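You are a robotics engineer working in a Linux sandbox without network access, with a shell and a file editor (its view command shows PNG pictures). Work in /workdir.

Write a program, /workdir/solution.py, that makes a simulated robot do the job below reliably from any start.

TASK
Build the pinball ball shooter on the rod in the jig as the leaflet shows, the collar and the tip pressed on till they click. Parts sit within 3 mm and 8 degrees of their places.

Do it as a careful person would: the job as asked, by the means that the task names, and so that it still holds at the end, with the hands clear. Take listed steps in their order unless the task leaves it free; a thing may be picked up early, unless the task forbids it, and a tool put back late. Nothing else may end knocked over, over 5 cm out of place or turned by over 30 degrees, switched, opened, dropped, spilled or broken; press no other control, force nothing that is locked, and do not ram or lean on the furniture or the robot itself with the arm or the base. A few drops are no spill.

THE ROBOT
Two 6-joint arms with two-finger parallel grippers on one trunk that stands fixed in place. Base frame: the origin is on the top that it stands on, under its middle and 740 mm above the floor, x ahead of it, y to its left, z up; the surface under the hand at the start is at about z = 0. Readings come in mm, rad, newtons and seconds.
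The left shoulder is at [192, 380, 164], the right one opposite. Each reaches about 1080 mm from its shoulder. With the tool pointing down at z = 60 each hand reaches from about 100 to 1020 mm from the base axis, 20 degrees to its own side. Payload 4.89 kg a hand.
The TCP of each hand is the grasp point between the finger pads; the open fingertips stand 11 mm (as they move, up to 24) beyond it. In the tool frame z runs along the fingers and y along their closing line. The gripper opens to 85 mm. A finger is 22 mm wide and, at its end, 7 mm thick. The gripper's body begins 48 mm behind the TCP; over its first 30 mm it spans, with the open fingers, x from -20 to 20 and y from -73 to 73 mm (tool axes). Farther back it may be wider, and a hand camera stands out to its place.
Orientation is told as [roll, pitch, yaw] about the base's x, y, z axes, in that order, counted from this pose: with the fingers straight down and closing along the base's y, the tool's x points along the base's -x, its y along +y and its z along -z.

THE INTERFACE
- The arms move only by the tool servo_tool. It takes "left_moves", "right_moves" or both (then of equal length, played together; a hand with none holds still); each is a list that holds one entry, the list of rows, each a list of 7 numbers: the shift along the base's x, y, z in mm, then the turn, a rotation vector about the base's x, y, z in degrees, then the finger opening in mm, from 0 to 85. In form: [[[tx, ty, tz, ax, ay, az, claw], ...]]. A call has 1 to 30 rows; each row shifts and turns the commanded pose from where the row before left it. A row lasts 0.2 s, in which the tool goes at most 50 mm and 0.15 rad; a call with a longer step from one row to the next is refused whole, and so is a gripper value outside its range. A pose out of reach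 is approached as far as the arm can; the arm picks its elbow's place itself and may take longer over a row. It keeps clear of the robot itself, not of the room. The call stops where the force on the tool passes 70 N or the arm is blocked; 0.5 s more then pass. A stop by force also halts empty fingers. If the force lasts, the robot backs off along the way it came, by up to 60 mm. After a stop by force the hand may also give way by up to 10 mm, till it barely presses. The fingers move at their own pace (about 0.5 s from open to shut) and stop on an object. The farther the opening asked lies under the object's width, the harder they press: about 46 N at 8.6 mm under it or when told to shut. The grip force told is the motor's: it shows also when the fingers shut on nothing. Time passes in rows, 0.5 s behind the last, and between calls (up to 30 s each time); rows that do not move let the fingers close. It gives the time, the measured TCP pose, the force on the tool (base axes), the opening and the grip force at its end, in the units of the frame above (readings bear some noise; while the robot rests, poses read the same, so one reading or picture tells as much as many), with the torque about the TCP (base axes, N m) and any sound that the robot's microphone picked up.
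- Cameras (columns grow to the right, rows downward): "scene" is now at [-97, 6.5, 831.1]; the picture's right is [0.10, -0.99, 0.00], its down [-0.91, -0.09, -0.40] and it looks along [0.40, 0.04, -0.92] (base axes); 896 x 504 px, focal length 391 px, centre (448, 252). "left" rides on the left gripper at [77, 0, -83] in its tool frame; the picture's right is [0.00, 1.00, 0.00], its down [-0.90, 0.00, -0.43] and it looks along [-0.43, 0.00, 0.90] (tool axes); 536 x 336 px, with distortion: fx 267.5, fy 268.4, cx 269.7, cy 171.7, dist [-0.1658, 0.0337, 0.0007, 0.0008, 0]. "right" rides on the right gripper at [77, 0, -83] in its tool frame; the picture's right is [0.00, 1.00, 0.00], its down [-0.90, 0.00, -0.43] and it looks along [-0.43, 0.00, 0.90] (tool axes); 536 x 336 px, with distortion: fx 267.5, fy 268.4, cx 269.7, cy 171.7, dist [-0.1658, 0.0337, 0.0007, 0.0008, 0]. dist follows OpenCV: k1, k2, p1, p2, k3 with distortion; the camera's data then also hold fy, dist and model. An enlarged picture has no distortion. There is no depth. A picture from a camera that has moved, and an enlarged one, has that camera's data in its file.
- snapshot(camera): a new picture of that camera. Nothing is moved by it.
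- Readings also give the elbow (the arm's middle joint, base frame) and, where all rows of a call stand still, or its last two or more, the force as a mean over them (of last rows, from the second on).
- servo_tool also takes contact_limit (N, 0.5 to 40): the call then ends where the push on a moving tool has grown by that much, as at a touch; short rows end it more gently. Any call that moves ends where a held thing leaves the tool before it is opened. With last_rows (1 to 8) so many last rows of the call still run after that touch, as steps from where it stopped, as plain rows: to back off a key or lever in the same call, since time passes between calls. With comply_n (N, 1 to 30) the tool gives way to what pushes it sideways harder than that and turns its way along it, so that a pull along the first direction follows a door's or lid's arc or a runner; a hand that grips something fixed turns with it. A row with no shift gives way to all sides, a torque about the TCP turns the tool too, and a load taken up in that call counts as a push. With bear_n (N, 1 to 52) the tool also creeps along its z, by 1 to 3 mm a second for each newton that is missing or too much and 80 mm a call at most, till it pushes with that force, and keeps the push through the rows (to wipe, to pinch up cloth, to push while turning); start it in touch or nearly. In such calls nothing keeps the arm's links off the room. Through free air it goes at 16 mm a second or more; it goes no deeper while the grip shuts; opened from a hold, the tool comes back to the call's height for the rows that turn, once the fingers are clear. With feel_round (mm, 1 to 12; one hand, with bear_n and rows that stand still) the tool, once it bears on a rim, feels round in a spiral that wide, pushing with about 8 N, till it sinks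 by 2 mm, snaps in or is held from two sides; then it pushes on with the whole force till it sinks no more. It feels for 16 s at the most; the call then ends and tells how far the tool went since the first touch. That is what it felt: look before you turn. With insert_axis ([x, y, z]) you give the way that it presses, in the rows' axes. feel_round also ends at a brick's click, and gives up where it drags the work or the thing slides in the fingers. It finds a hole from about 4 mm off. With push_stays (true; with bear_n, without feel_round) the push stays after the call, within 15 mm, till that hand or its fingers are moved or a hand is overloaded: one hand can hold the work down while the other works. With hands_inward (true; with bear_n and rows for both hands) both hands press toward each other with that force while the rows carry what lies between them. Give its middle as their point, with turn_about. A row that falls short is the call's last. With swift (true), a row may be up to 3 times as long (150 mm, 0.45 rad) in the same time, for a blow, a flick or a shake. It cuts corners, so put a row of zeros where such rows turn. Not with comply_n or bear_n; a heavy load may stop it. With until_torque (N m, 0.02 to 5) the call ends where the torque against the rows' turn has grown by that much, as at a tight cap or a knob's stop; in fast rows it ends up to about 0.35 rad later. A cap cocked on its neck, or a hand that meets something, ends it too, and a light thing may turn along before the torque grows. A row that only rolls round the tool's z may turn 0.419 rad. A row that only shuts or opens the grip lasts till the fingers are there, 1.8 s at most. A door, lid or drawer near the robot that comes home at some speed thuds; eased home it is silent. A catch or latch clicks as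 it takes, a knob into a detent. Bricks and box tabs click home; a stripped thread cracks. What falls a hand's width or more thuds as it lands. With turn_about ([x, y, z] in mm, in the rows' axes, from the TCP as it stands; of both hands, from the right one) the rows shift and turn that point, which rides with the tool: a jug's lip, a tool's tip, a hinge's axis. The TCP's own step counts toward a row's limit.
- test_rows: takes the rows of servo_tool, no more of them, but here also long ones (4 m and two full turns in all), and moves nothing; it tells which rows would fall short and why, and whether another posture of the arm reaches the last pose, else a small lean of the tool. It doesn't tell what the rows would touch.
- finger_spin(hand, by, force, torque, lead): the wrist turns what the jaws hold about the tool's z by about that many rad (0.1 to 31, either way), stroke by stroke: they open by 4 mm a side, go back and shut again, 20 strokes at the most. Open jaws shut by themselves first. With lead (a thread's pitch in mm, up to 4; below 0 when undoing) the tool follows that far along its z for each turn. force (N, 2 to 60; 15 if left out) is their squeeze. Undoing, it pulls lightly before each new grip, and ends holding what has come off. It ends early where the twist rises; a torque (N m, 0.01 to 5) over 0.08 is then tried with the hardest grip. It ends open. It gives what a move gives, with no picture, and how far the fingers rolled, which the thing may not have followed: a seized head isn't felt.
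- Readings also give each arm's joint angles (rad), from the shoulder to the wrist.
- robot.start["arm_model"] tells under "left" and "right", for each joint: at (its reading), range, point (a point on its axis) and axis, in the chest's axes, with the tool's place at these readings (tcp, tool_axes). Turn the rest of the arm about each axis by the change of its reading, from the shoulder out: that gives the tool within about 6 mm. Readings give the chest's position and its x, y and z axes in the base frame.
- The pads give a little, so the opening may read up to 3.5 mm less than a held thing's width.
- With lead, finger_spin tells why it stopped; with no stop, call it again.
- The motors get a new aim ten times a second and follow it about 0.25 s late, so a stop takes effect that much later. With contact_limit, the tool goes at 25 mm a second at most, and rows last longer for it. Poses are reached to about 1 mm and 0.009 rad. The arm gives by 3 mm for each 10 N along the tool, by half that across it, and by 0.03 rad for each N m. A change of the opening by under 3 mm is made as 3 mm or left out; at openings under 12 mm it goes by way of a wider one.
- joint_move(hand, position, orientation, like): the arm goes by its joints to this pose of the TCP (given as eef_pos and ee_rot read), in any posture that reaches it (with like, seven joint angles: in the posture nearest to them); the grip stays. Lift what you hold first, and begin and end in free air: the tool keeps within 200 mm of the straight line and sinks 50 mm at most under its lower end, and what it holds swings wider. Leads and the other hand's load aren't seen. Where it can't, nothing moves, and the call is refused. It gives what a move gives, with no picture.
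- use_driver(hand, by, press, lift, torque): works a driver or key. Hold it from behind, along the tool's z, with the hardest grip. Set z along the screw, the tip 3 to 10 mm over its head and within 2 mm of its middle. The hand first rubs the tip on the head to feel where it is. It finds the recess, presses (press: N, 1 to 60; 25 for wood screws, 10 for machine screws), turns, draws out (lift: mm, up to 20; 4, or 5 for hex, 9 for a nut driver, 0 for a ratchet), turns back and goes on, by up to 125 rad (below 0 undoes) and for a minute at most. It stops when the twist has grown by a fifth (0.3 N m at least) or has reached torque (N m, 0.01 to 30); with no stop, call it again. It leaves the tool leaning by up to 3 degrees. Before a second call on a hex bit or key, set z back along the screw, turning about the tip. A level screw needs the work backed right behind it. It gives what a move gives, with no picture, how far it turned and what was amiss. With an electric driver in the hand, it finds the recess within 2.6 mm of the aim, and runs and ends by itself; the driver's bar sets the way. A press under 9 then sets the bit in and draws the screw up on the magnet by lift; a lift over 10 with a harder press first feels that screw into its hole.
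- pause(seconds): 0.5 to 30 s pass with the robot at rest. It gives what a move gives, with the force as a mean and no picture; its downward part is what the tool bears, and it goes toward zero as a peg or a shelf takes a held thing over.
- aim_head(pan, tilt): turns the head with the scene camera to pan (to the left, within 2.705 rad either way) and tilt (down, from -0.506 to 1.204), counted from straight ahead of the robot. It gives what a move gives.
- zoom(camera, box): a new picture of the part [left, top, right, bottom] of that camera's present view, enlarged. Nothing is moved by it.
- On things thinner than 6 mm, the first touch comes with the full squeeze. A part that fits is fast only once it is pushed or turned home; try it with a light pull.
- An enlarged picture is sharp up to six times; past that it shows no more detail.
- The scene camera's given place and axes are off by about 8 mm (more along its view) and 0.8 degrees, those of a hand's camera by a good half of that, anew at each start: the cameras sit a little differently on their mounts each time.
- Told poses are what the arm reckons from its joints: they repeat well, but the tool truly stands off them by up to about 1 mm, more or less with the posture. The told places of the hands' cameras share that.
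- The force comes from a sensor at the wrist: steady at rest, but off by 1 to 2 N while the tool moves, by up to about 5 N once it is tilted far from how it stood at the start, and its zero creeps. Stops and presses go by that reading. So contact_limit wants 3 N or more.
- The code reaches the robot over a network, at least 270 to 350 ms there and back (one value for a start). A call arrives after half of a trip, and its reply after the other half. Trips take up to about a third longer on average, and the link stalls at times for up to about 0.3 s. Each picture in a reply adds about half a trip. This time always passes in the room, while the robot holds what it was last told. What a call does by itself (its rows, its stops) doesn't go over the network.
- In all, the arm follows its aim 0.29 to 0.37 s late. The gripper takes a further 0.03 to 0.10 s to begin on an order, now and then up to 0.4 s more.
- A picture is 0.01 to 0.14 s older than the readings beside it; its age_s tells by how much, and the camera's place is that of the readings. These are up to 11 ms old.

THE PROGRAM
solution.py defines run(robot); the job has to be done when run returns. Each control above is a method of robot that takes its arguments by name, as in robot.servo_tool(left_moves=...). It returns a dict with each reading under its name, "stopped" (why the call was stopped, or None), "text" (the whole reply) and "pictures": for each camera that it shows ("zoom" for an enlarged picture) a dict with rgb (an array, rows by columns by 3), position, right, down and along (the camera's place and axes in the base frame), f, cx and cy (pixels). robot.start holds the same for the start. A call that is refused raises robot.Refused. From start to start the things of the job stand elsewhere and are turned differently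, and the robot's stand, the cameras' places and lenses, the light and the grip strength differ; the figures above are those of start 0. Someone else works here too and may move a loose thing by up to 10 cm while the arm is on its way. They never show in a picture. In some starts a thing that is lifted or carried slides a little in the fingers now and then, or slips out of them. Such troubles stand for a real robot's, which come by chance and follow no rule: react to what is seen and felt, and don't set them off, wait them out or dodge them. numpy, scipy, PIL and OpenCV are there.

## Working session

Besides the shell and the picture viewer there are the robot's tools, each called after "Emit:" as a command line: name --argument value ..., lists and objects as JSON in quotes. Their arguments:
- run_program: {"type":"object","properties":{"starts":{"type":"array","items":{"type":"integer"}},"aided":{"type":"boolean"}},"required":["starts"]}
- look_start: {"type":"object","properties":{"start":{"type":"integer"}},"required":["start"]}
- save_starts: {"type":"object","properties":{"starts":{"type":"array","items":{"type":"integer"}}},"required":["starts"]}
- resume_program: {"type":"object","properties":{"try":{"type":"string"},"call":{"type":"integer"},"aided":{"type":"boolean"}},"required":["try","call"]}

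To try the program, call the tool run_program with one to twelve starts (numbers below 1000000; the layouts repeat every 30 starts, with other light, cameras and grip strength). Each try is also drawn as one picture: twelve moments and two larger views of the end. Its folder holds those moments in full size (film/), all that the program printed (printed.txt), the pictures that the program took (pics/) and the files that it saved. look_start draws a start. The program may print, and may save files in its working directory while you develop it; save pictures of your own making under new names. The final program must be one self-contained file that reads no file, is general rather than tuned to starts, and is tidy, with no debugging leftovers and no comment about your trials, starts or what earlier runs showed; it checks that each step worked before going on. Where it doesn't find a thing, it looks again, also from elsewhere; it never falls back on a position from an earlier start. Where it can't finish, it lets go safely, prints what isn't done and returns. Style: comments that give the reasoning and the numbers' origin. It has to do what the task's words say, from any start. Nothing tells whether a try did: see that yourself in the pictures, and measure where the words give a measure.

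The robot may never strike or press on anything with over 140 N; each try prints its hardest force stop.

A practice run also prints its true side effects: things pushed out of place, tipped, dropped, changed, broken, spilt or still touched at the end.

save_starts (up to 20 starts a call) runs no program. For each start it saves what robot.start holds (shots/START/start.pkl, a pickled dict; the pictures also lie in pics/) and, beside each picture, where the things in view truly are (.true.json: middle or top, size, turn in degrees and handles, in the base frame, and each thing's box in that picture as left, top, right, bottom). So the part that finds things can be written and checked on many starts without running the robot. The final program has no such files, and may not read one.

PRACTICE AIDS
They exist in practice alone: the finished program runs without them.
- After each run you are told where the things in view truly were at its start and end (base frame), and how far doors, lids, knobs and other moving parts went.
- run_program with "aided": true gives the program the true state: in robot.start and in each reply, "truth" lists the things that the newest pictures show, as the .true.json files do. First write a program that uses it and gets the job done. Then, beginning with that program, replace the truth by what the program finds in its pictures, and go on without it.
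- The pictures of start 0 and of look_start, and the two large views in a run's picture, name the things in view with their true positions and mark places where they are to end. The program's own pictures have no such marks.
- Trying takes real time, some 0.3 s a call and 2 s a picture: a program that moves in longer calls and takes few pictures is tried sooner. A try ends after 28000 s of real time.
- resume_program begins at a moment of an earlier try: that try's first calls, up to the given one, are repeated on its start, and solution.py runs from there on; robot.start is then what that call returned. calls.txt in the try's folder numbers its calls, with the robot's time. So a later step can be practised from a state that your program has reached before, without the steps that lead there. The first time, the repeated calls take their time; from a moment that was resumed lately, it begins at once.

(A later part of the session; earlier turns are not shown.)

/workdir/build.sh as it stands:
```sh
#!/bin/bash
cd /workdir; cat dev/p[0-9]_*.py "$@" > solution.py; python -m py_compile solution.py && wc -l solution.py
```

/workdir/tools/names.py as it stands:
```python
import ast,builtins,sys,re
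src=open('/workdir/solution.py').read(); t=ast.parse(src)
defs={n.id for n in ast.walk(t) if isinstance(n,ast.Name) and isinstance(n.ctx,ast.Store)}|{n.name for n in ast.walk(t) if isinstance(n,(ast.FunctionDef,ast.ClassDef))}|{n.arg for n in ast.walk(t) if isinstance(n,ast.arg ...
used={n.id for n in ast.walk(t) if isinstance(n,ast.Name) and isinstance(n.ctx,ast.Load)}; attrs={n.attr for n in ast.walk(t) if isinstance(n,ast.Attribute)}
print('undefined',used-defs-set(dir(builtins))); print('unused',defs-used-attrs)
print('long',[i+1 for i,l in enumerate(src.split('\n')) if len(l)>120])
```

```bash
cd /workdir && cat dev/p7_job.py
```

```text
# --------------------------------------------------------------------------------------
# Building the shooter
# --------------------------------------------------------------------------------------
OVER_ROD = 45.0     # height over the rod's top at which a part arrives and the hand leaves
LOAD = 30.0         # how far a carried part may stand out from the fingertips
# Places to try when a part is held up: the pads centre it, so most lie across their closing line.
TRIALS = ((0, 0), (1, 0), (-1, 0), (0, 0.9), (0, -0.9), (2, 0), (-2, 0),
          (1, 0.9), (-1, -0.9), (1, -0.9), (-1, 0.9), (3, 0), (-3, 0))


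@dataclass
class Load:
    part: Part
    grip: Grip          # with the part's pose in the tool frame as it was when the fingers had shut
    width: float        # the opening that was read on it
    origin: Pose        # where it was taken from


class Builder(Bench):
    def __init__(self, robot):
        super().__init__(robot)
        self.load = None        # what the working hand carries
        self.way_out = None     # while that hand is in a tight spot: the opening and pose to leave by
        self.lifted = set()     # parts that have been in the hand, and so may be on the rod
        self.lost_at = None     # where to start looking for a part that has gone
        self.clicks_before = 0
        self.doubts = set()

    def first_time(self, *doubt):
        """Some doubts are worth one second try, but not more."""
        fresh = doubt not in self.doubts
        self.doubts.add(doubt)
        return fresh

    def seated(self, part):
        return self.jig @ standing(part.seat * UP, np.pi / 2)

    def stack_up(self, part):
        self.room.solids["stack"] = union([solid_of(each, self.seated(each)) for each in PARTS[:PARTS.index(part) + 1]])

    def holds_load(self):
        """The fingers keep squeezing, so they close further once the part has gone."""
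        return self.load and self.arms.opening(self.hand) > self.load.width - 5

    def withdraw(self):
        """Out of a tight spot by the way the hand came; it lets go unless it is to carry a part."""
        if self.way_out:
            opening, pose = self.way_out
            if not self.load:
                self.arms.fingers(self.hand, opening)
            self.arms.line(self.hand, pose, 20)
            self.way_out = None

    def stand_clear(self):
        """Clears up: a part that is still held goes to an open spot, where it will rest flat, or else
        back to where it was, and the arm to its park."""
        if self.load and not self.holds_load():
            self.load, self.lost_at = None, self.arms.tool(self.hand).at
        self.withdraw()
        if self.load:
            moves = self.planner.ways_across_table(self.load.part, self.load.origin, [self.load.grip])
            goals = [move.goal for move in islice(moves, 3)]
            self.set_down(*goals, self.load.origin)
        if self.planner:
            self.arms.park(self.hand)

    def let_go(self):
        """The last resort for a part that can't be put back: straight down till it touches."""
        if self.load:
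            tool = self.arms.tool(self.hand)
            self.load, self.way_out = None, (self.load.width + 12, tool)
            self.arms.shift(self.hand, -tool.at[2] * UP, 4, contact_limit=4)
        self.stand_clear()

    def pick(self, part, grip):
        """Whether the part is in the hand; if not, another grip has to be planned. A last look
        from just over the part, unless it is hidden from there, shows whether it is still in its
        place, and corrects the aim."""
        hand, planned = self.hand, grip.tool @ grip.held
        way = way_up(grip.tool.axes, grip.slant)
        rise = hover_height(part, planned) * way
        self.arms.fingers(hand, grip.opening)
        if not self.arms.reach(hand, grip.tool.shifted(rise), then=[grip.tool]):
            return False
        self.lost_at = self.forget(part).at
        pose = planned
        if not self.planner.blind(part, planned, [grip.tool], grip.slant)[0]:
            view = self.eyes.picture(hand, middle_of(part, planned), frame_height(part))
            seen = self.locate(view, part, planned)
            if seen.merit < 0.65:       # the hand's shadow weakens its edges; bare ground gives under 0.4
                raise Setback("it is no longer where it was seen")
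            pose = seen.pose
        tool = pose @ grip.held.inverted()
        if stride(step_between(grip.tool, tool)) > 40 or np.linalg.norm(tool.at - grip.tool.at) > 4:
            self.place(part, pose)
            return False
        self.arms.line(hand, tool.shifted(rise))
        self.way_out = grip.opening, tool.shifted(rise + 15 * way)
        if self.arms.line(hand, tool, 5, contact_limit=8) or self.arms.short_of(hand, tool) > 6:
            raise Setback("the fingers didn't get down beside it")
        # 10 mm under its width is the full squeeze, short of crushing a spring lengthwise. The pads
        # give by up to 3.5 mm.
        width = self.arms.fingers(hand, grip.width - 10 if grip.width > 20 else 0)
        if not -4.2 < width - grip.width < 2:
            raise Setback(f"the fingers shut to {width:.0f} mm, which isn't its width")
        held = self.arms.tool(hand).inverted() @ pose
        self.load = Load(part, replace(grip, held=held.shifted([0, -middle_of(part, held)[1], 0])), width, pose)
        self.lifted.add(part)
        self.clicks_before = self.arms.clicks
        self.withdraw()
        return True

    def set_down(self, *goals):
        """Puts the held part down at the first of the poses that can be reached."""
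        hand, part = self.hand, self.load.part
        for pose in goals:
            tool, rise = pose @ self.load.grip.held.inverted(), (hover_height(part, pose) + 15) * UP
            if self.arms.reach(hand, tool.shifted(rise), LOAD, then=[tool]):
                break
        else:
            raise Setback("there is no way to put it down")
        self.way_out = self.load.width + 12, tool.shifted(rise)
        self.arms.line(hand, tool.shifted(-UP), 4, contact_limit=5)
        if not self.holds_load():
            raise Setback("it has slipped out of the fingers")
        self.load = None
        self.place(part, pose)
        self.withdraw()

    def go_over_rod(self, ways, rise, depth, load=0.0):
        """To `rise` over the first of the tool poses that can be reached and lowered by `depth`."""
        for tool, _ in ways[:8]:
            if self.arms.reach(self.hand, tool.shifted(rise * UP), load, then=[tool.shifted(-depth * UP)]):
                return tool
        raise Setback("there is no way to the rod")

    def feel_down(self, tool, depth, slack, pitch, pace, limit):
        """Lowers the hand to `depth` under the pose `tool`. Where it is held up more than `slack`
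        short of that, it lifts a little and tries again to one side. The pose that worked, or None."""
        closing = tool.axes[:, 1]
        for across, along in TRIALS:
            aim = tool.shifted(pitch * (across * np.cross(closing, UP) + along * closing))
            self.arms.line(self.hand, aim.shifted((self.arms.tool(self.hand).at - aim.at) * UP), 5)
            self.arms.line(self.hand, aim.shifted(-depth * UP), pace, contact_limit=limit)
            if self.arms.tool(self.hand).at[2] < aim.at[2] - depth + slack:
                return aim
            self.arms.shift(self.hand, 4 * UP)
        return None

    def slip_in_hand(self):
        """How far the held part is off where it should be, square to its axis. Only a view down its
        bore tells that: from the side, a slide along the axis looks the same."""
        part, tool = self.load.part, self.arms.tool(self.hand)
        pose, closing = tool @ self.load.grip.held, tool.axes[:, 1]
        view = self.eyes.picture(self.hand, middle_of(part, pose), 0.7 * frame_height(part))
        sight = unit(view.camera.at - middle_of(part, pose))
        seen, match = settle(view, SHAPES[part], pose, slides([np.cross(closing, sight)], 5) + slides([closing], 1))
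        if match < 0.45 * LEAST_MATCH[part] and self.first_time("turned", part):
            raise Setback("it seems to have turned in the fingers")
        return (seen.at - pose.at) * (match > 0.6 * LEAST_MATCH[part] and sight[2] > 0.93)

    def thread(self):
        """Leads the held part over the rod's top and down to its seat, or as far as the hand can go."""
        hand, part = self.hand, self.load.part
        opening = 2 * part.radius + 16
        ways, depth = self.planner.onto_rod(hand, part, self.load.grip.held)
        tool = self.go_over_rod(ways, OVER_ROD, depth, LOAD)
        self.way_out = opening, tool.shifted(OVER_ROD * UP)
        self.arms.line(hand, tool.shifted(14 * UP), 15)
        if not self.holds_load():
            raise Setback("it has slipped out of the fingers")
        # The rod's chamfer catches even the collar from 1.5 mm off. The tip rubs with up to 7 N.
        tool = self.feel_down(tool.shifted(-self.slip_in_hand()), 7, 2, 1.8, 1.2, 10 if part is TIP else 4)
        if tool is None:
            raise Setback("it doesn't go over the rod's top")
        self.way_out = opening, tool.shifted(OVER_ROD * UP)
        # The tip goes on as far as a light push takes it. The others may catch on the step where
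        # the rod grows from 8 to 9.5 mm.
        if part is TIP:
            self.arms.line(hand, tool.shifted(-depth * UP), 2, contact_limit=12)
        elif not self.feel_down(tool, depth, 8, 0.7, 5, 7):
            raise Setback("it doesn't slide down the rod")
        self.load, self.lost_at = None, self.jig.at
        self.stack_up(part)
        self.withdraw()

    def find_on_rod(self, part):
        """The part's pose at about its seat, seen from one of up to three sides, or None. There
        the rod and the neighbours hide some of its edges."""
        seat, views = self.seated(part), []
        while len(views) < 3:
            view = self.eyes.look(self.hand, middle_of(part, seat), frame_height(part), 260, (45, 35, 55),
                                  ignore=ON_JIG, unlike=views)
            if view is None:
                break
            sideways = unit(np.cross(view.camera.at - seat.at, UP))
            pose, match = settle(view, SHAPES[part], seat, slides([UP], 7) + slides([sideways], 1.5)
                                 + (spin(90) if part is HOUSING else []))
            if match > 0.75 * LEAST_MATCH[part]:
                self.stack_up(part)
                return pose
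            views.append(view)
        return None

    def fit(self, part):
        """From the table onto the rod; first to an open spot, if it lies too awkwardly."""
        if part in self.lifted and part not in self.places and self.find_on_rod(part):
            return
        for _ in range(15):
            if part not in self.places:
                lost = self.lost_at is not None
                self.survey(PARTS[PARTS.index(part):], self.lost_at * [1, 1, 0] if lost else self.jig.at, lost)
            if part not in self.places:
                raise DeadEnd("it is nowhere to be seen")
            grip = self.planner.plan(part, self.places[part])
            if grip is None:
                if not self.first_time("hemmed in", part):
                    raise DeadEnd("neither hand can get at it")
                self.lost_at = self.forget(part).at
                continue
            self.planner.tried.append(grip)
            self.use(grip.hand)
            if not self.pick(part, grip):
                continue
            if grip.goal:
                self.set_down(grip.goal)
                continue
            self.thread()
            if self.find_on_rod(part):
                return
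            raise Setback("it isn't to be seen on the rod")
        raise Setback("no grip has worked so far")

    def straighten(self):
        """Turns the housing till its flange lies along the jig, to half of the 8 degrees allowed."""
        hand, seat, opening = self.hand, self.seated(HOUSING), 2 * HOUSING.radius + 16
        for _ in range(5):
            pose = self.find_on_rod(HOUSING)
            if pose is None:
                raise Setback("it isn't to be seen on the rod")
            error = wrap(bearing(pose.axes[:, 0]) - bearing(seat.axes[:, 0]), np.pi)
            if abs(error) < np.radians(4):
                return
            # The TCP goes along a chord, which up to 0.5 rad is as good as the arc round the rod.
            back = seat @ standing([0, 0, 0], np.clip(-error, -0.5, 0.5)) @ seat.inverted()
            rise = ROD_TOP + OVER_ROD - HOUSING.seat
            tools = [tool for tool, _, _ in upright_grips(HOUSING, seat, True)
                     if lowest_on_rod(HOUSING, tool.inverted() @ seat) == HOUSING.seat]
            rises = np.linspace(0, rise, 6)
            after = self.planner.column(hand, [back @ tool for tool in tools], rises, opening, NO_ROD)
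            tools = [tool for tool, leeway in zip(tools, after) if leeway >= 1]
            self.arms.fingers(hand, opening)
            tool = self.go_over_rod(self.planner.down_the_rod(hand, tools, rises, opening) if tools else [], rise, 0)
            self.way_out = opening, tool.shifted(rise * UP)
            if self.arms.line(hand, tool, 5, contact_limit=8):
                raise Setback("the fingers didn't get down beside it")
            self.arms.fingers(hand, 2 * HOUSING.radius - 4)
            self.way_out = opening, back @ tool.shifted(rise * UP)
            self.arms.line(hand, back @ tool, 15)
            self.withdraw()
        raise Setback("it doesn't stay straight")

    def press(self, part):
        """Straight down with both fingertips: astride the rod on the collar, shut on the tip. A
        push fit takes up to 45 N, so the push grows to 52 N, by the 10 N that 3 mm of give make."""
        hand, (wide, narrow) = self.hand, (20, 11) if part is COLLAR else (0, 0)
        at = self.jig.place((part.seat + part.length + finger_reach(narrow)) * UP)
        tools = [Pose(at, attitude(azimuth, 0)) for azimuth in AZIMUTHS]
        self.arms.fingers(hand, wide)
        tool = self.go_over_rod(self.planner.down_the_rod(hand, tools, (60, 0), 20), 60, 0)
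        self.way_out = wide, tool.shifted(60 * UP)
        self.arms.line(hand, tool.shifted(12 * UP), 8)
        self.arms.fingers(hand, narrow)
        unloaded = self.arms.force(hand)[2]
        if not self.arms.line(hand, tool.shifted(-6 * UP), 2, contact_limit=4):
            raise Setback("the fingertips didn't meet it")
        for _ in range(10):
            push, clicked = self.arms.force(hand)[2] - unloaded, self.arms.clicks > self.clicks_before
            if push > (20 if clicked else 52):
                break
            self.arms.play(hand, [np.r_[-1.5 * UP, 0, 0, 0]] * 2)
        proud = self.arms.tool(hand).at[2] - at[2]
        self.arms.shift(hand, 10 * UP)
        self.withdraw()
        if self.arms.clicks == self.clicks_before:
            raise Setback("it didn't click")
        if abs(proud) > 3:
            raise Setback(f"it clicked, but is felt {proud:.0f} mm off its seat")

    def persist(self, name, step, *arguments):
        """Tries a step till it has worked, or can't. Whether it has."""
        for attempt in range(12):
            try:
                if attempt:
                    self.stand_clear()
                step(*arguments)
                return True
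            except Setback as setback:
                print(f"To {name}: {setback}; trying again.")
            except DeadEnd as dead_end:
                print(f"Can't {name}: {dead_end}.")
                break
        return False


def run(robot):
    builder = Builder(robot)
    steps = [("find the jig", builder.take_stock),
             ("fit the short spring", builder.fit, SHORT_SPRING),
             ("fit the housing", builder.fit, HOUSING),
             ("set the housing straight", builder.straighten),
             ("fit the long spring", builder.fit, LONG_SPRING),
             ("fit the collar", builder.fit, COLLAR),
             ("press the collar on", builder.press, COLLAR),
             ("keep the housing straight", builder.straighten),
             ("fit the tip", builder.fit, TIP),
             ("press the tip on", builder.press, TIP)]
    while steps and builder.persist(*steps[0]):
        del steps[0]
    clear = builder.persist("stand clear", builder.stand_clear) or builder.persist("let go", builder.let_go)
    undone = [step[0] for step in steps] + ["stand clear"] * (not clear)
    print("Not done: " + ", ".join(undone) + "." if undone else "The shooter is built.")
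```

```bash
cd /workdir && cat dev/p5_see.py
```

```text
# --------------------------------------------------------------------------------------
# Recognising things: their edges are projected into a picture, for many trial poses at
# once, and compared with the edges that the picture shows.
# --------------------------------------------------------------------------------------
def loop(size, height, face=0, outer=True, rounding=None, centre=(0, 0), weight=1.0, count=24):
    """A level circle (`size` is its radius) or rounded rectangle (`size` is length and width).
    It shows if the face it borders does (1 upward, -1 downward), or its outer wall does.
    A row for each point: the point, the tangent, two normals."""
    half = np.array(size) / 2 if rounding else np.array([size, size])
    rounding = rounding or size
    angles = np.radians(np.arange(0.5, 361))
    curve = (rounding * np.exp(1j * angles) + (half[0] - rounding) * np.sign(np.cos(angles))
             + 1j * (half[1] - rounding) * np.sign(np.sin(angles)) + complex(*centre))
    arc = np.r_[0, np.cumsum(np.abs(np.diff(curve)))]
    along = (np.arange(count) + 0.5) * arc[-1] / count
    flat, ahead = (np.interp(along + step, arc, curve)[:, None] for step in (0, 0.01))
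    tangents = (ahead - flat) / np.abs(ahead - flat)
    points, tangents = (np.hstack([c.real, c.imag, 0 * c.real]) for c in (flat, tangents))
    return np.stack([points + height * UP, tangents * weight * arc[-1] / count,
                     0 * points + face * UP, outer * np.cross(tangents, UP)], axis=1)


@dataclass
class Shape:
    loops: list
    walls: tuple = ()       # (radius, from, to) of upright cylinders, whose outline depends on the view

    def __post_init__(self):
        self.rows = np.concatenate(self.loops)

    def outline(self, view, at, axes):
        """Pixels and pixel tangents of the edges for n poses; hidden edges have no length."""
        eye = np.einsum("ni,nij->nj", view.camera.at - at, axes)
        points, tangents = self.rows[:, 0], self.rows[:, 1]
        facing = np.maximum(*(eye @ normals.T - np.sum(points * normals, axis=1)
                              for normals in (self.rows[:, 2], self.rows[:, 3])))
        points, tangents = [points + 0 * eye[:, None]], [tangents * (facing > 0)[..., None]]
        for radius, low, high in self.walls:
            flat = eye[:, :1] + 1j * eye[:, 1:2]
            beside = np.maximum(np.abs(flat), radius)
            rims = radius * flat / beside * np.exp(np.array([1j, -1j]) * np.arccos(radius / beside))
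            for height in low + (np.arange(8) + 0.5) / 8 * (high - low):
                points.append(np.dstack([rims.real, rims.imag, 0 * rims.real + height]))
                tangents.append(0 * points[-1] + (beside > radius)[..., None] * (high - low) / 8 * UP)
        points, tangents = (np.concatenate(rows, axis=1) @ axes.transpose(0, 2, 1) for rows in (points, tangents))
        pixels = view.project(points + at[:, None])
        return pixels, (view.project(points + at[:, None] + 0.01 * tangents) - pixels) * 100

    def match(self, view, at, axes, blur=0.0):
        """The share of the outline that lies on like edges, from -1 to 1, for n poses."""
        pixels, tangents = self.outline(view, at, axes)
        lengths = np.abs(tangents) + 1e-9
        agreement = -np.real(view.edges(pixels, blur) * np.conj(tangents) ** 2) / lengths
        return agreement.sum(axis=1) / lengths.sum(axis=1)


class Sheet(Shape):
    """Printed lines run beside a leaflet's edges, so only a step up to white counts here."""

    def match(self, view, at, axes, blur=0.0):
        pixels, tangents = self.outline(view, at, axes)
        inward = -1j * tangents / (np.abs(tangents) + 1e-9) * (1.5 + blur)
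        steps = sample(view.shade, pixels + inward) - sample(view.shade, pixels - inward)
        return np.mean(np.clip(steps / 0.4, -1, 1) * view.inside(pixels, 3 + blur), axis=1)


def coil_shape(part, end, middle, wire):
    """A spring, with the radii of its wire's centre line. Rings stand for the turns, which
    match at any phase."""
    ends = [loop(end + side * wire / 2, height, face, outer=side > 0) for side in (-1, 1)
            for height, face in ((part.length - wire / 2, 1), (wire / 2, -1))]
    turns = [loop(end + (middle - end) * np.sin(np.pi * share), share * part.length, weight=0.6, count=12)
             for share in np.arange(1, 7) / 7]
    belly = [loop(middle + 0.3, part.length / 2, face, outer=False, weight=0.6) for face in (-1, 1) if middle > end]
    return Shape(ends + turns + belly)


# All sizes are measured in enlarged pictures. The jig shows its outline, the rod's knob and two screws.
SCREWS = 43.0       # from the jig's middle
GROOVE = 15.0       # from the tip's open end
SHAPES = {
    JIG: Shape([loop(JIG_SIZE[:2], JIG_SIZE[2], 1, rounding=4, count=72), loop(15.5, 29, 1),
                *(loop(3.8, 28.3, 1, centre=(0, side * SCREWS), count=12) for side in (-1, 1))]),
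    BLOCK: Shape([loop(BLOCK_SIZE[:2], BLOCK_SIZE[2], 1, rounding=1, count=72)]),
    SHORT_SPRING: coil_shape(SHORT_SPRING, 6.6, 7.9, 1.3),
    LONG_SPRING: coil_shape(LONG_SPRING, 6.1, 6.1, 1.2),
    HOUSING: Shape([loop(FLANGE[:2], FLANGE[2], 1, rounding=12, count=48),
                    loop(FLANGE[:2], 0, -1, outer=False, rounding=12, count=48), loop(5.5, 0, -1, outer=False),
                    loop(9.25, 45, 1, weight=1.5), loop(5.5, 45, 1, outer=False, weight=2),
                    *(loop(3.4, 5.5, 1, centre=(side * 20, 0), count=12) for side in (-1, 1))], ((9.25, 5, 45),)),
    COLLAR: Shape([loop(8.8, 10, 1), loop(8.8, 0, -1), loop(4.3, 10, 1, outer=False), loop(4.3, 0, -1, outer=False)],
                  ((9.0, 0, 10),)),
    TIP: Shape([loop(7.7, 0, -1), loop(4.2, 0, -1, outer=False), loop(8.0, GROOVE), loop(5.75, 22, 1),
                loop(8.0, 19, 1, weight=0.2)], ((8.0, 0.5, 19),))}
SHEET = Sheet([loop((305, 420), 0, 1, outer=False, rounding=1, centre=(152.5, 0), count=120)])
# Points of the jig that can be told sharply, and how far off a fit of its outline may leave them.
LANDMARKS = (*(([0, side * SCREWS, 28.3], Shape([loop(3.8, 0, 1)]), 2.5) for side in (-1, 1)),
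             ([0, 0, ROD_TOP], Shape([loop(2.75, 0, 1, weight=2), loop(4.0, -1.2, 1)]), 7.0))
# About three quarters of the match that each thing gives in a poor picture. Springs give
# least, since rings are a rough likeness of their turns.
LEAST_MATCH = {JIG: 0.6, BLOCK: 0.6, SHORT_SPRING: 0.43, HOUSING: 0.42, LONG_SPRING: 0.33, COLLAR: 0.55, TIP: 0.5}
LEVEL = np.eye(3)[:2]


def slides(directions, reach):
    return [np.r_[reach * np.asarray(direction, float), 0, 0, 0] for direction in directions]


def spin(degrees):
    return [np.r_[0, 0, 0, np.radians(degrees) * UP]]


def settle(view, shape, pose, freedoms, pivot=None, finest=0.25):
    """The best pose within reach of `pose` and its match. Each freedom is a shift and a turn about
    the pivot that may be applied either way. A grid over them all is halved round its best
    point, on ever sharper edges, till its steps are under `finest` pixels."""
    pivot = pose.at if pivot is None else pivot
    freedoms = np.array(freedoms)

    def poses(shares):
        twists = shares @ freedoms
        turns = turn(twists[:, 3:])
        return pivot + twists[:, :3] + turns @ (pose.at - pivot), turns @ pose.axes

    pixels = shape.outline(view, *poses(np.eye(len(freedoms) + 1)[:, 1:] * 0.1))[0]
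    spans = 10 * np.sqrt(np.mean(np.abs(pixels[1:] - pixels[0]) ** 2, axis=1)) + 1e-6
    step = max(3.0, (np.prod(2 * spans + 3) / 2500) ** (1 / len(spans)))
    best, counts = np.zeros(len(spans)), np.ceil(spans / step)
    while step > finest / 2:
        grid = np.stack(np.meshgrid(*(np.arange(-n, n + 1) for n in counts)), -1).reshape(-1, len(spans))
        shares = np.clip(best + grid * step / spans, -1, 1)
        best = shares[np.argmax(shape.match(view, *poses(shares), max(step / 2, 1)))]
        step, counts = step / 2, [2] * len(spans)
    at, axes = poses(best[None])
    return Pose(at[0], axes[0]), shape.match(view, at, axes)[0]


def refit(view, part, pose, reach, degrees):
    """The thing slid and turned on its support till it matches best."""
    turns = spin(degrees) if part in (JIG, BLOCK, HOUSING) or not pose.upright else []
    return settle(view, SHAPES[part], pose, slides(LEVEL, reach) + turns, middle_of(part, pose))


def right_colour(view, part, pose):
    """Tells the round things apart. Wood and brass are warm; the grey table isn't, nor is steel
    unless it mirrors wood. The tip is white, and springs are all edges."""
    pixels, tangents = SHAPES[part].outline(view, pose.at[None], pose.axes[None])
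    hull = cv2.convexHull(np.round(pixels[tangents != 0][:, None].view(float)).astype(np.int32))
    outside = cv2.fillConvexPoly(np.ones(view.shade.shape, np.uint8), hull, 0)
    beyond = cv2.distanceTransform(outside, cv2.DIST_L2, 3) / view.scale(middle_of(part, pose))
    body, band = outside == 0, (beyond > 2) & (beyond < 6)
    if not (body.any() and band.any()):
        return False
    warmth = np.percentile(view.warmth[body], 85)
    if part in (JIG, BLOCK, COLLAR):
        return warmth > 0.15 or np.percentile(view.rgb[body], 70) > 225     # glare leaves no colour
    if part is TIP:
        return np.median(view.warmth[body]) < 0.2 and np.median(view.shade[body]) > np.median(view.shade[band]) + 0.1
    on_wood = ground_of(part, pose)[2] > 5
    return (warmth < 0.3 or on_wood) and (part is HOUSING or view.busy[body].mean() > 0.45)


def groove_depth(view, pose):
    """By how much the darkest line round the tip, about where its groove should be, is darker
    than the wall 1 mm to either side: 0.03 or more for the groove, next to nothing elsewhere."""
    toward = bearing(pose.inverted().place(view.camera.at))
    arc = TIP.radius * np.array([heading(toward + angle) for angle in np.linspace(-0.9, 0.9, 25)])
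    heights = GROOVE + np.linspace(-2.25, 2.25, 19)
    shades = sample(view.shade, view.project(pose.place(arc + heights[:, None, None] * UP))).mean(axis=1)
    return np.max(np.minimum(shades[:-8], shades[8:]) - shades[4:-4])


def recognise(view, part, guess, reach):
    """A resting thing's pose near `guess`, and its merit: over 1 if the picture shows it there.
    A lying tip is tried both ways round: its chamfer and its groove tell the closed end."""
    pose, match = refit(view, part, guess, reach, 15)
    if part is TIP and not pose.upright:
        fits = (pose, match), refit(view, part, swung(part, guess, np.pi), reach, 15)
        pose, match = max(fits, key=lambda fit: fit[1] + 3 * np.clip(groove_depth(view, fit[0]), 0, 0.08))
    return pose, match / LEAST_MATCH[part]


def rests(part, fallen=False):
    """The ways in which a thing may rest over the origin, each a list of poses at all turns. The
    tip is laid out on its side and the rest upright, but a part that has fallen may be either way."""
    count = {JIG: 18, BLOCK: 30, HOUSING: 12}.get(part, 1)
    yaws = {HOUSING: AZIMUTHS[::2], TIP: AZIMUTHS[::2], LONG_SPRING: AZIMUTHS[:24]}.get(part, AZIMUTHS[:24:2])
    upright = [standing(np.zeros(3), yaw) for yaw in np.arange(count) * np.pi / count]
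    on_its_side = [lying(part, np.zeros(3), yaw, edge) for yaw in yaws for edge in range(1 + (part is HOUSING))]
    return [upright, on_its_side] if fallen else [on_its_side if part is TIP else upright]


def scan(view, part, poses, spots, step):
    """Four different fits, as (pose, merit) and the best first, of the poses on a grid of `step` mm."""
    blur = step / 2 * view.scale(spots.mean(axis=0))
    matches = np.array([SHAPES[part].match(view, spots + pose.at, np.tile(pose.axes, (len(spots), 1, 1)), blur)
                        for pose in poses])
    fits = []
    for _ in range(4):
        which, where = np.unravel_index(np.argmax(matches), matches.shape)
        fits.append(recognise(view, part, poses[which].shifted(spots[where]), step + 1))
        alike = angles_between(np.array([pose.axes for pose in poses]), poses[which].axes) < 0.6
        matches[np.ix_(alike, np.linalg.norm(spots - spots[where], axis=1) < 0.7 * part.radius)] = -1
    return sorted(fits, key=lambda fit: -fit[1])


def blobs(view, points, shown):
    """Those of a grid of points at which edges of many directions crowd together, the clearest
    first. Parts give 0.4 or more, a box's corner about 0.3 and a straight edge nothing."""
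    pixels, spread = view.project(points), round(6 * view.scale(points[shown].mean(axis=0)))
    crowd = (sample(cv2.GaussianBlur(view.busy, (0, 0), spread), pixels) - np.abs(view.edges(pixels, spread))) * shown
    peaks = (crowd == ndimage.maximum_filter(crowd, 5)) & (crowd > 0.27)
    return points[peaks][np.argsort(-crowd[peaks])]


def jig_leads(view):
    """Scans a wide view where there is wood with bare table round it, which rules out the
    wood-coloured floor."""
    spots = np.mgrid[-300:1000:6, -1000:1000:6, 0:1].reshape(3, -1).T.astype(float)
    spots = spots[view.inside(view.project(spots), 8)][:32000]      # cv2.remap takes no more rows
    ring = np.array([heading(azimuth) for azimuth in AZIMUTHS[::4]])
    wood, table = (np.median(sample(view.warmth, view.project(spots[:, None] + radius * ring + JIG.length * UP)), 1)
                   for radius in (26, 80))
    spots = spots[(wood > 0.15) & (wood - table > 0.12)]
    fits = scan(view, JIG, *rests(JIG), spots, 6) if len(spots) else []
    return [pose for pose, merit in fits if merit > 0.7]


def fit_jig(view, guess, reach, degrees):
    """The jig as the picture shows it. It may leave the table along the line of sight, which
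    takes up the error of a camera that isn't calibrated yet."""
    pose, _ = refit(view, JIG, guess, reach, degrees)
    return settle(view, SHAPES[JIG], pose, slides(LEVEL, 3) + slides([unit(view.camera.at - pose.at)], 16) + spin(2))


def fit_leaflet(view, jig):
    """The leaflet stands somewhere behind the jig, roughly faces it and leans back by 30 degrees."""
    guesses = [jig @ Pose(np.array([150.0, side, 1]), turn([0, np.radians(30 - 90), 0])) for side in (-200, 0, 200)]
    freedoms = slides([jig.axes[:, 0]], 70) + slides([jig.axes[:, 1]], 110) + spin(30)
    return max((settle(view, SHEET, guess, freedoms) for guess in guesses), key=lambda fit: fit[1])


def sightings(view, jig):
    """The landmarks that the view shows: (view, place on the jig, pixel)."""
    pose, match = fit_jig(view, jig, 25, 6)
    found = []
    for point, shape, reach in LANDMARKS if match > 0.4 else ():
        mark, match = settle(view, shape, standing(pose.place(point)), slides(LEVEL, reach), finest=0.1)
        if match > 0.4 and view.inside(view.project(mark.at), 12):
            found.append((view, point, view.project(mark.at)))
    return found


def adjust(seen, mount, jig):
    """The camera's mount and the jig's pose that explain the sightings best, and their misses in
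    mm. Seen with the hand turned several ways, an error of the mount goes round with the hand,
    while one of the jig stays."""
    def unpack(x):
        return mount @ Pose(x[:3], turn(x[3:6] / 600)), jig @ standing([x[6], x[7], 0], x[8] / 100)

    def misses(x):
        trial_mount, trial_jig = unpack(x)
        result = []
        for view, point, pixel in seen:
            view.camera, place = view.tool @ trial_mount, trial_jig.place(point)
            result.append((view.project(place) - pixel) / view.scale(place))
        return np.array(result)

    # Misses count against the 0.3 mm noise of the told poses, and changes of the mount against
    # its stated error: 4 mm across the view, more along it, and half a degree.
    best = optimize.least_squares(lambda x: np.r_[misses(x).view(float) / 0.3, x[:6] / [4, 4, 10, 5, 5, 5]],
                                  np.zeros(9), loss="soft_l1").x
    return *unpack(best), np.abs(misses(best))
```

```bash
cd /workdir && cat dev/p6_find.py; cat dev/z_spy.py dev/z_topple.py dev/z_drop.py
```

```text
# --------------------------------------------------------------------------------------
# Finding out where things are
# --------------------------------------------------------------------------------------
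CELL = 7.5
# The table round the jig, up to the other work beside it, in the jig's frame.
CELLS = np.moveaxis(np.mgrid[-300:301:CELL, -435:436:CELL, 0:1][..., 0], 0, -1)
ON_JIG = ("jig", "rod", "stack")
NEAR_SLANTS = (35, 25, 45, 12, 0)
TILE = 420.0        # height of a picture for searching; the smallest part is 14 pixels wide in it


def frame_height(thing):
    """The height of a picture, in mm, that shows the thing with room to spare."""
    return {JIG: 170, BLOCK: 200, HOUSING: 90, LONG_SPRING: 100}.get(thing, 60)


@dataclass
class Lead:
    """What something in a picture may be."""
    thing: Part
    pose: Pose
    merit: float = 1.0

    @property
    def middle(self):
        return middle_of(self.thing, self.pose)


def best_first(leads):
    return sorted(leads, key=lambda lead: -lead.merit)


class Bench:
    """Keeps the room's solids and the things' places in step with what the cameras show."""

    def __init__(self, robot):
        self.room = Room()
        self.arms = Arms(robot, self.room)
        self.eyes = Eyes(robot, self.arms)
        self.places = {}        # the poses of the loose things that have been found
        self.jigs = {}          # the jig's pose as each calibrated hand reckons it
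        self.planner = None

    @property
    def hand(self):
        return self.planner.hand

    @property
    def jig(self):
        return self.planner.jig

    def find_jig(self):
        """Both hands rise, which frees the view, and look round from up there. Till the jig shows
        where the leaflets are, the hands stay above their height."""
        self.room.solids["unseen"] = half_space(280 * UP, UP)
        pans = {hand: self.room.joints[hand][0] for hand in HANDS}
        for hand in HANDS:
            self.arms.go(hand, np.array([pans[hand], *FOLDED[:4], self.room.joints[hand][5]]))
        for swing, quarter, hand in product((0, 0.8, -0.8), (0, 1, -1, 2), HANDS):
            # The camera looks past the fingers, first toward the table in front of the trunk.
            pan = pans[hand] + swing
            aim = bearing(([250, 0, 0] - self.arms.tool(hand).at) * MIRROR[hand]) + quarter * np.pi / 2
            if not self.arms.go(hand, np.array([pan, *FOLDED[:4], np.clip(wrap(pan - aim), -2.9, 2.9)])):
                continue
            for lead in jig_leads(self.eyes.picture(hand)):
                view = self.eyes.picture(hand, lead.place(JIG.length * UP), frame_height(JIG))
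                pose, match = fit_jig(view, lead, 12, 10)
                if match > LEAST_MATCH[JIG] and right_colour(view, JIG, pose):
                    del self.room.solids["unseen"]
                    ray = view.camera.at - pose.at
                    return standing(pose.at - ray * pose.at[2] / ray[2], wrap(bearing(pose.axes[:, 0]), np.pi))
        raise DeadEnd("the jig is nowhere to be seen")

    def take_stock(self):
        """Finds the jig and the leaflet, and makes ready the hand that reaches the rod best."""
        jig = self.find_jig()
        furnish(self.room, jig)
        # Till the leaflet has been seen, a box stands for all the places where it may be.
        self.room.solids["unseen leaflet"] = slab(jig.place([260, 0, 135]), [340, 1000, 270], bearing(jig.axes[:, 0]))
        hand = min(HANDS, key=lambda hand: abs(np.linalg.norm(SHOULDER * MIRROR[hand] - jig.at) - 560))
        self.planner = Planner(self.room, jig, other(hand))
        self.planner.choose_parks()
        self.use(hand)
        self.find_leaflet()

    def find_leaflet(self):
        views, aim = [], self.jig.place([140, 0, 60])
        for _ in range(4):
            view = self.eyes.look(self.hand, aim, 700, 540, (10, 20, 30), ON_JIG, views)
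            if view is None:
                return
            sheet, match = fit_leaflet(view, self.jig)
            if match > 0.55:
                self.room.solids["leaflet"] = easel(sheet.at * [1, 1, 0], bearing(sheet.axes[:, 0]))
                del self.room.solids["unseen leaflet"]
                return
            views, aim = [*views, view], sheet.place([70, 0, 0])

    def use(self, hand):
        if hand != self.hand:
            self.arms.park(self.hand)
            self.planner.hand = hand
        if hand not in self.jigs:
            self.calibrate(hand)
        self.planner.jig = self.jigs[hand]
        furnish(self.room, self.jig)

    def calibrate(self, hand):
        """Looks down the rod with the hand turned three or more ways, leaning as it will when it
        brings a part, so that the errors of that posture go into the jig's pose."""
        views, seen, mount = [], [], self.eyes.mounts[hand]
        for _ in range(7):
            if not self.eyes.face(hand, self.jig.place(ROD_TOP * UP), 175, (0, 8), ON_JIG, views, GRIP_RAY):
                break
            views.append(self.eyes.picture(hand, self.jig.place(JIG.length * UP), 130))
            seen += sightings(views[-1], self.jig)
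            if len(seen) >= 8:
                better, jig, misses = adjust(seen, mount, self.jig)
                if np.sum(misses < 0.8) >= 8:
                    self.eyes.mounts[hand], self.jigs[hand] = better, jig
                    return
        raise Setback("the pictures of the jig don't agree")

    def place(self, thing, pose):
        self.places[thing] = pose
        self.room.solids[thing.name] = solid_of(thing, pose)
        if thing is BLOCK:
            self.room.solids["pegs"] = pegs_of(pose)

    def forget(self, thing):
        self.room.solids.pop(thing.name, None)
        if thing is BLOCK:
            self.room.solids.pop("pegs", None)
        return self.places.pop(thing, None)

    def supported(self, spots):
        """The spots, raised onto the block or the jig where they lie on these. A part on the table
        is at least its radius off them, so the line is drawn half of that outside their edges."""
        heights = [thing.length * (self.room.solids[thing.name](spots + 5 * UP) < 4)
                   for thing in (JIG, BLOCK) if thing.name in self.room.solids]
        return spots + np.max(heights, axis=0)[..., None] * UP

    def locate(self, view, thing, guess):
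        """The thing as the picture shows it near `guess`. One picture doesn't tell how far off it is,
        so it is slid along the line of sight till it rests on whatever is under it."""
        pose, merit = recognise(view, thing, guess, 6)
        ray, ground = middle_of(thing, pose) - view.camera.at, ground_of(thing, pose)
        return Lead(thing, pose.shifted(ray / ray[2] * (self.supported(ground * [1, 1, 0]) - ground)[2]), merit)

    def vacant(self, points, margin):
        solids = [solid for name, solid in self.room.solids.items() if name not in ("table", "jig", "block", "pegs")]
        return union(solids + ARM_BASES)(points) > margin

    def confirm(self, leads):
        """Takes that one of rival leads which a nearer look bears out best. It is slanted, which
        tells heights, and spares metal the glare. If it bears out none, one from another side may."""
        leads = [lead for lead in leads if lead.thing not in self.places and self.vacant(lead.middle, 3)]
        views, fits = [], []
        for _ in range(2):
            if fits or not leads or not self.eyes.face(self.hand, leads[0].middle, 330, NEAR_SLANTS, unlike=views):
                break
            for lead in leads:
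                views.append(self.eyes.picture(self.hand, lead.middle, frame_height(lead.thing)))
                fit = self.locate(views[-1], lead.thing, lead.pose)
                if fit.merit > 1 and right_colour(views[-1], fit.thing, fit.pose):
                    fits.append(fit)
        for fit in best_first(fits)[:1]:
            self.place(fit.thing, fit.pose)

    def readings(self, blob, parts, fallen):
        """Enlarges a blob, and tells what it may be: each part, resting each way, that matches there."""
        view, leads = self.eyes.picture(self.hand, blob, 115), []
        spots = self.supported(blob * [1, 1, 0] + np.mgrid[-75:76:2.5, -75:76:2.5, 0:1].reshape(3, -1).T)
        spots = spots[self.vacant(spots + 8 * UP, 2)]
        for part, poses in [(part, poses) for part in parts for poses in rests(part, fallen)]:
            apart = np.abs(view.project(spots + middle_of(part, poses[0])) - view.project(blob)) / view.scale(blob)
            near = spots[apart < part.length / 2 + part.radius]
            fits = scan(view, part, poses, near, 2.5) if len(near) else []
            # By the block's edge it may be up on it or down on the table: the best of each is kept.
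            for pose, merit in {round(fit[0].at[2]): fit for fit in fits[::-1]}.values():
                if merit > 0.9 and right_colour(view, part, pose):
                    leads.append(Lead(part, pose, merit))
        return best_first(leads)[:4]

    def sweep(self, things, around, slants, fallen=False):
        """Looks over the table tile by tile, from `around` outward, till the things are found.
        What is hidden or lies at a tile's edge is left to another one."""
        cells = self.jig.place(CELLS)
        points, edge = self.supported(cells) + 8 * UP, 60 if BLOCK in things else 25
        wanted = np.exp(-np.linalg.norm(cells - around, axis=2) / 250) * self.vacant(points, 4)
        for _ in range(14):
            things = [thing for thing in things if thing not in self.places]
            if not things or not wanted.any():
                return
            gain = ndimage.uniform_filter(wanted, int(0.7 * TILE / CELL), mode="constant") * (wanted > 0)
            target = points[np.unravel_index(np.argmax(gain), gain.shape)]
            view = self.eyes.look(self.hand, target, TILE, 500, slants)
            shown = np.zeros(wanted.shape, bool)
            if view:
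                shown = view.inside(view.project(points), edge) & self.vacant(points, 0) & (wanted > 0)
                shown[shown] = self.room.in_sight(self.hand, self.room.joints[self.hand], view.camera.at, points[shown])
            wanted[shown | (np.linalg.norm(points - target, axis=2) < 30)] = 0
            if not shown.any():
                continue
            if BLOCK in things:
                fits = scan(view, BLOCK, *rests(BLOCK), cells[shown], CELL)
                rivals = [[Lead(BLOCK, pose, merit)] for pose, merit in fits if merit > 0.7]
            else:
                rivals = [self.readings(blob, things, fallen) for blob in blobs(view, points, shown)[:16]]
            for leads in sorted(filter(None, rivals), key=lambda leads: -leads[0].merit):
                self.confirm(leads)

    def survey(self, parts, around, fallen):
        """Checks the places that are known and looks for the rest: from nearly above, then at a
        slant, then with the other hand. The block comes first, since parts may stand on it."""
        for lead in [Lead(thing, self.forget(thing)) for thing in (BLOCK, *PARTS) if thing in self.places]:
            self.confirm([lead])
        for switch, slants in ((False, (15, 0, 30, 45)), (False, (35, 45, 20)), (True, (15, 0, 30, 45))):
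            if all(part in self.places for part in parts):
                return
            if switch:
                self.use(other(self.hand))
            self.sweep([BLOCK], around, slants)
            self.sweep(parts, around, slants, fallen)
            fallen = True


# ---- dev only ----
import pickle, sys, time, traceback
np.set_printoptions(precision=1,suppress=True,linewidth=200)
NAMES=dict(zip((*PARTS,BLOCK,JIG),['short barrel spring','shooter housing','long shooter spring','brass shooter collar','white shooter tip','spring peg block','shooter rod']))
LOG=[]
class Spy:
    def __init__(s,robot):
        s.r=robot; s.start=robot.start; s.Refused=robot.Refused; s.T={t['name']:t for t in robot.start.get('truth',[])}; s.data=[]; s.n=0; s.last=dict(robot.start); s.now={}
    def test_rows(s,**k):
        r=s.r.test_rows(**k); s.n+=1
        if 'fall short' in r['text']: say('test_rows',r['text'][:200].replace('\n',' '))
        return r
    def servo_tool(s,**k):
        r=s.r.servo_tool(**k); s.n+=1; s.last.update(r)
        extra=[l for l in r['text'].split('\n') if not l.startswith(('left','right','chest','clock','head','stops so')) and 'as was asked' not in l]
        if extra: say('  !',[e[:160] for e in extra])
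        return r
    def zoom(s,**k):
        r=s.r.zoom(**k); s.n+=1; s.now={t['name']:t for t in r.get('truth',[])}; s.T.update(s.now)
        p=dict(r['pictures']['zoom']); p['rgb']=cv2.imencode('.png',np.ascontiguousarray(p['rgb']))[1]; h=k['camera']
        f=sys._getframe(2); direct=f.f_code.co_name!='look'
        if not direct: f=f.f_back
        L=f.f_locals; part=L['lead'].thing if f.f_code.co_name=='confirm' else L.get('part'); tag=f.f_code.co_name
        tag={'sweep':'tile','readings':'blob'}.get(tag,tag)
        m=B.eyes.mounts[h]
        s.data.append(dict(n=s.n,tag=tag+(' '+part.name if part and tag!='tile' else ''),hand=h,pic=p,truth=dict(s.T),now=list(s.now),mount=(m.at,m.axes),
            poses={a:(b.at,b.axes) for a,b in [*L.items(),('lead',getattr(L.get('lead'),'pose',None))] if isinstance(b,Pose)},read={a:b for a,b in s.last.items() if a.startswith(('left','right','clock'))}))
        return r
def say(*a): LOG.append(f"[{S.n} {S.last['clock']:.0f}s] "+' '.join(map(str,a)))
def err(part,pose):
    t=S.T.get(NAMES[part])
    if not t: return ''
    d=middle_of(part,pose)-t['centre']; yaw=np.degrees(bearing(pose.axes[:,0 if pose.upright else 2]))
    return f"err {d}"+(f" dyaw {wrap(yaw-t['yaw'],180 if pose.upright else 360):.0f}" if part in (HOUSING,BLOCK) or not pose.upright else '')+(f" tilt {t['tilt']}" if t['tilt'] not in (0,90) else '')
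def hook(owner,name,after):
    get,put=(owner.__getitem__,owner.__setitem__) if isinstance(owner,dict) else (lambda n:getattr(owner,n),lambda n,v:setattr(owner,n,v))
    f=get(name)
    def g(*a,**k):
        r=f(*a,**k); after(r,*a,**k); return r
    put(name,g)
G=globals(); LASTFIT=[]
hook(G,'settle',lambda r,*a,**k:LASTFIT.__setitem__(slice(None),[*LASTFIT[-1:],r]))
def _rec(r,v,p,g,reach):
    tag=S.data[-1]['tag']
    if tag.startswith(('confirm','pick')): say(' ',tag.split()[0],p.name,'|' if r[0].upright else '-',f'{r[1]*LEAST_MATCH[p]:.2f}','' if r[1]>1 else 'NO',err(p,r[0]),'' if right_colour(v,p,r[0]) else 'BADCOLOUR',*([f'both {LASTFIT[0][1]:.2f} {LASTFIT[1][1]:.2f} groove {groove_depth(v,LASTFIT[0][0]):.2f} {groove_depth(v,LASTFIT[1][0]):.2f}'] if p is TIP else []))
hook(Bench,'locate',lambda l,b,v,p,g:_rec((l.pose,l.merit),v,p,g,6))
hook(Bench,'readings',lambda r,b,blob,*a:say('   blob',blob.round(),[f'{l.thing.name[:5]}{"|" if l.pose.upright else "-"}{l.merit:.2f}' for l in r]))
hook(G,'adjust',lambda r,seen,m,j:say('adjust',len(seen),'jig',r[1].at[:2],S.T.get('shooter rod',{}).get('centre'),'mount',(m.inverted()@r[0]).at,'miss',r[2]))
hook(G,'fit_leaflet',lambda r,*a:say(f'leaflet {r[1]:.2f}',a[1].inverted().place(r[0].at)))
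hook(Bench,'find_jig',lambda r,b:say('jig',r.at,f'{LASTFIT[-1][1]:.2f}'))
hook(Bench,'survey',lambda r,b,*a:say('surveyed',[p.name for p in b.places],'tiles',sum(e['tag']=='tile' for e in S.data)))
hook(Planner,'plan',lambda g,pl,p,pose:say('PLAN',p.name,pose.at,'upright' if pose.upright else 'lying',g and (g.hand,round(np.degrees(np.arcsin(g.tool.axes[2,0]))),g.width,g.opening,g.slant,round(g.cost,1),g.goal and g.goal.at)))
hook(Builder,'pick',lambda r,b,p,g:say('  picked',r and (b.load.width,b.arms.opening(b.hand))))
hook(Builder,'slip_in_hand',lambda r,b:say('  slip',r,f'{LASTFIT[-1][1]:.2f}',err(b.load.part,(b.arms.tool(b.hand)@b.load.grip.held).shifted(r))))
hook(Builder,'feel_down',lambda r,b,tool,depth,*a:say('  feel',round(depth),r and (r.at-tool.at)[:2],'at',b.arms.tool(b.hand).at-tool.at,'F',b.arms.force(b.hand)))
hook(Builder,'find_on_rod',lambda r,b,p:say('  on rod',p.name,f'{LASTFIT[-1][1]:.2f}',r and (f'{r.at[2]-p.seat:.1f}',err(p,r),f"{np.degrees(wrap(bearing(r.axes[:,0])-bearing(b.jig.axes[:,1]),np.pi)):.1f}")))
hook(Builder,'press',lambda r,b,p:say('  pressed',p.name,b.arms.clicks))
_shift=Arms.shift
def shift(s,hand,by,*a,**k):
    f=sys._getframe(1)
    if f.f_code.co_name=='press': say('  proud',round(f.f_locals['proud'],1),'push',round(f.f_locals['push']),'op',s.opening(hand))
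    return _shift(s,hand,by,*a,**k)
Arms.shift=shift
hook(Eyes,'face',lambda r,e,h,pt,*a,**k:r or say('  no viewpoint',pt,a[0]))
_run=run; _print=print; _init=Builder.__init__
def __init(s,robot):
    global B; B=s; _init(s,robot)
Builder.__init__=__init
def print(*a): _print(f"[{S.n}]",*a); say('>>>',*a)
def run(robot):
    global S; S=Spy(robot); t0=time.time()
    try: _run(S)
    except Exception: say(traceback.format_exc()); _print('CRASH',traceback.format_exc()[-150:])
    say('real',round(time.time()-t0),'cpu',round(time.process_time()))
    open('log.txt','w').write('\n'.join(LOG)+'\n'); pickle.dump(S.data,open('data.pkl','wb'))
DROPPED=set(); _pick=Builder.pick
def pick(b,part,grip):
    r=_pick(b,part,grip)
    if r and part not in DROPPED and part is not TIP:
        DROPPED.add(part); rng=np.random.default_rng(int(abs(b.arms.readings['left_eef_pos'][0])*1000+S.n))
        lean=np.arcsin(grip.tool.axes[2,0])
        for _ in range(300):
            at=b.load.origin.at*[1,1,0]+rng.uniform(0,110)*heading(rng.uniform(0,7))+rng.uniform(65,85)*UP
            if min(f(at*[1,1,0]+10*UP) for n,f in b.room.solids.items() if n!='table')<45 or b.jig.inverted().place(at)[0]<-200: continue
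            tool=Pose(at,attitude(rng.uniform(0,7),lean-np.radians(rng.uniform(70,100))))
            if b.room.leeway(b.hand,inverse(b.hand,tool.at,tool.axes),40)[0]>1.5 and b.arms.reach(b.hand,tool,LOAD): break
        say('DROP',part.name,'from',b.arms.tool(b.hand).at)
        b.arms.claw[b.hand]=40; b.arms.play(b.hand,[b.arms.REST]*3); b.arms.claw[b.hand]=0; b.arms.play(b.hand,[b.arms.REST])
        raise Setback('(dropped on purpose)')
    return r
Builder.pick=pick
hook(Bench,'survey',lambda r,b,parts,*a:say('   truth',{k:v for k,v in S.T.get(NAMES[parts[0]],{}).items() if k in('centre','tilt','foot_top_z')}))
_p=print
def print(*a):
    if 'on purpose' not in a[0]: _p(*a)
DROPPED=set(); _play=Arms.play
def play(s,hand,steps,**k):
    f=sys._getframe(1)
    if B.load and B.load.part not in DROPPED and f.f_code.co_name=='go':
        DROPPED.add(B.load.part); rng=np.random.default_rng(int(abs(s.readings['left_eef_pos'][0])*1000+S.n))
        n=int(len(steps)*rng.uniform(0,1)**2)
        if n: _play(s,hand,steps[:n])
        say('DROP',B.load.part.name,'from',s.tool(hand).at)
        s.claw[hand]=40; _play(s,hand,[s.REST]); s.claw[hand]=0; _play(s,hand,[s.REST])
        raise Setback('(dropped on purpose)')
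    return _play(s,hand,steps,**k)
Arms.play=play
hook(Bench,'survey',lambda r,b,parts,*a:say('   truth',{k:v for k,v in S.T[NAMES[parts[0]]].items() if k in('centre','tilt','foot_top_z')}))
_p=print
def print(*a):
    if 'on purpose' not in a[0]: _p(*a)
```

```bash
cd /workdir && ./build.sh dev/z_spy.py; python tools/names.py; cat tools/show.sh; ls runs | tail -5
```

```text
1884 solution.py
undefined set()
unused {None, 'pl', '__post_init__', '__matmul__', '_'}
long [587, 1813, 1817, 1824, 1835, 1836, 1843, 1845, 1854, 1856, 1857, 1860, 1861, 1863, 1864, 1865, 1870]
#!/bin/bash
# show.sh run from to
awk -v a=$2 -v b=$3 '{n=substr($1,2)+0; if(n>=a&&n<=b) print}' /workdir/runs/$1/log.txt | grep -vE "${4:-blob|confirm}" | sed -E 's/np.float64//g; s/To fit the //; s/a move was stopped: stopped in//; s/; the commanded.*//; s/ [0-9]+s\]/]/' | uniq | cut -c1-${5:-170}
030_start51
030_start52
030_start53
030_start54
030_start55
```

Emit:
run_program --starts '[55]' --aided true

```text
start 55: the program ran to its end; ended at 590 s after 364 calls; force stops 0; side effects: none; picture: runs/031_start55/film.png
truly, at the start (base frame, mm): short barrel spring middle [249.0, 373.0, 10.0], turned -104.0 degrees; shooter housing middle [239.0, -205.0, 23.0], turned 74.0 degrees; long shooter spring middle [117.0, 279.0, 44.0], turned -91.0 degrees; brass shooter collar middle [153.0, 10.0, 5.0], turned -169.0 degrees; white shooter tip middle [225.0, -120.0, 8.0], turned 40.0 degrees; ball shooter leaflet middle [469.0, 118.0, 133.0], turned -72.0 degrees; shooter rod middle [232.0, 74.0, 101.0], turned -78.0 degrees; spring peg block middle [115.0, 229.0, 10.0], turned -91.0 degrees
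truly, at the end (base frame, mm): short barrel spring middle [232.0, 73.0, 42.0], turned 148.0 degrees; shooter housing middle [232.0, 73.0, 74.0], turned 103.0 degrees; long shooter spring middle [233.0, 74.0, 130.0], turned -101.0 degrees; brass shooter collar middle [232.0, 74.0, 169.0], turned 180.0 degrees; white shooter tip middle [232.0, 74.0, 192.0], turned -132.0 degrees
[113] To fit the short spring: a move was stopped: stopped in row 7 (right hand): the held thing left the tool; the commanded pose is now the measured one; trying again.
[364] The shooter is built.
```

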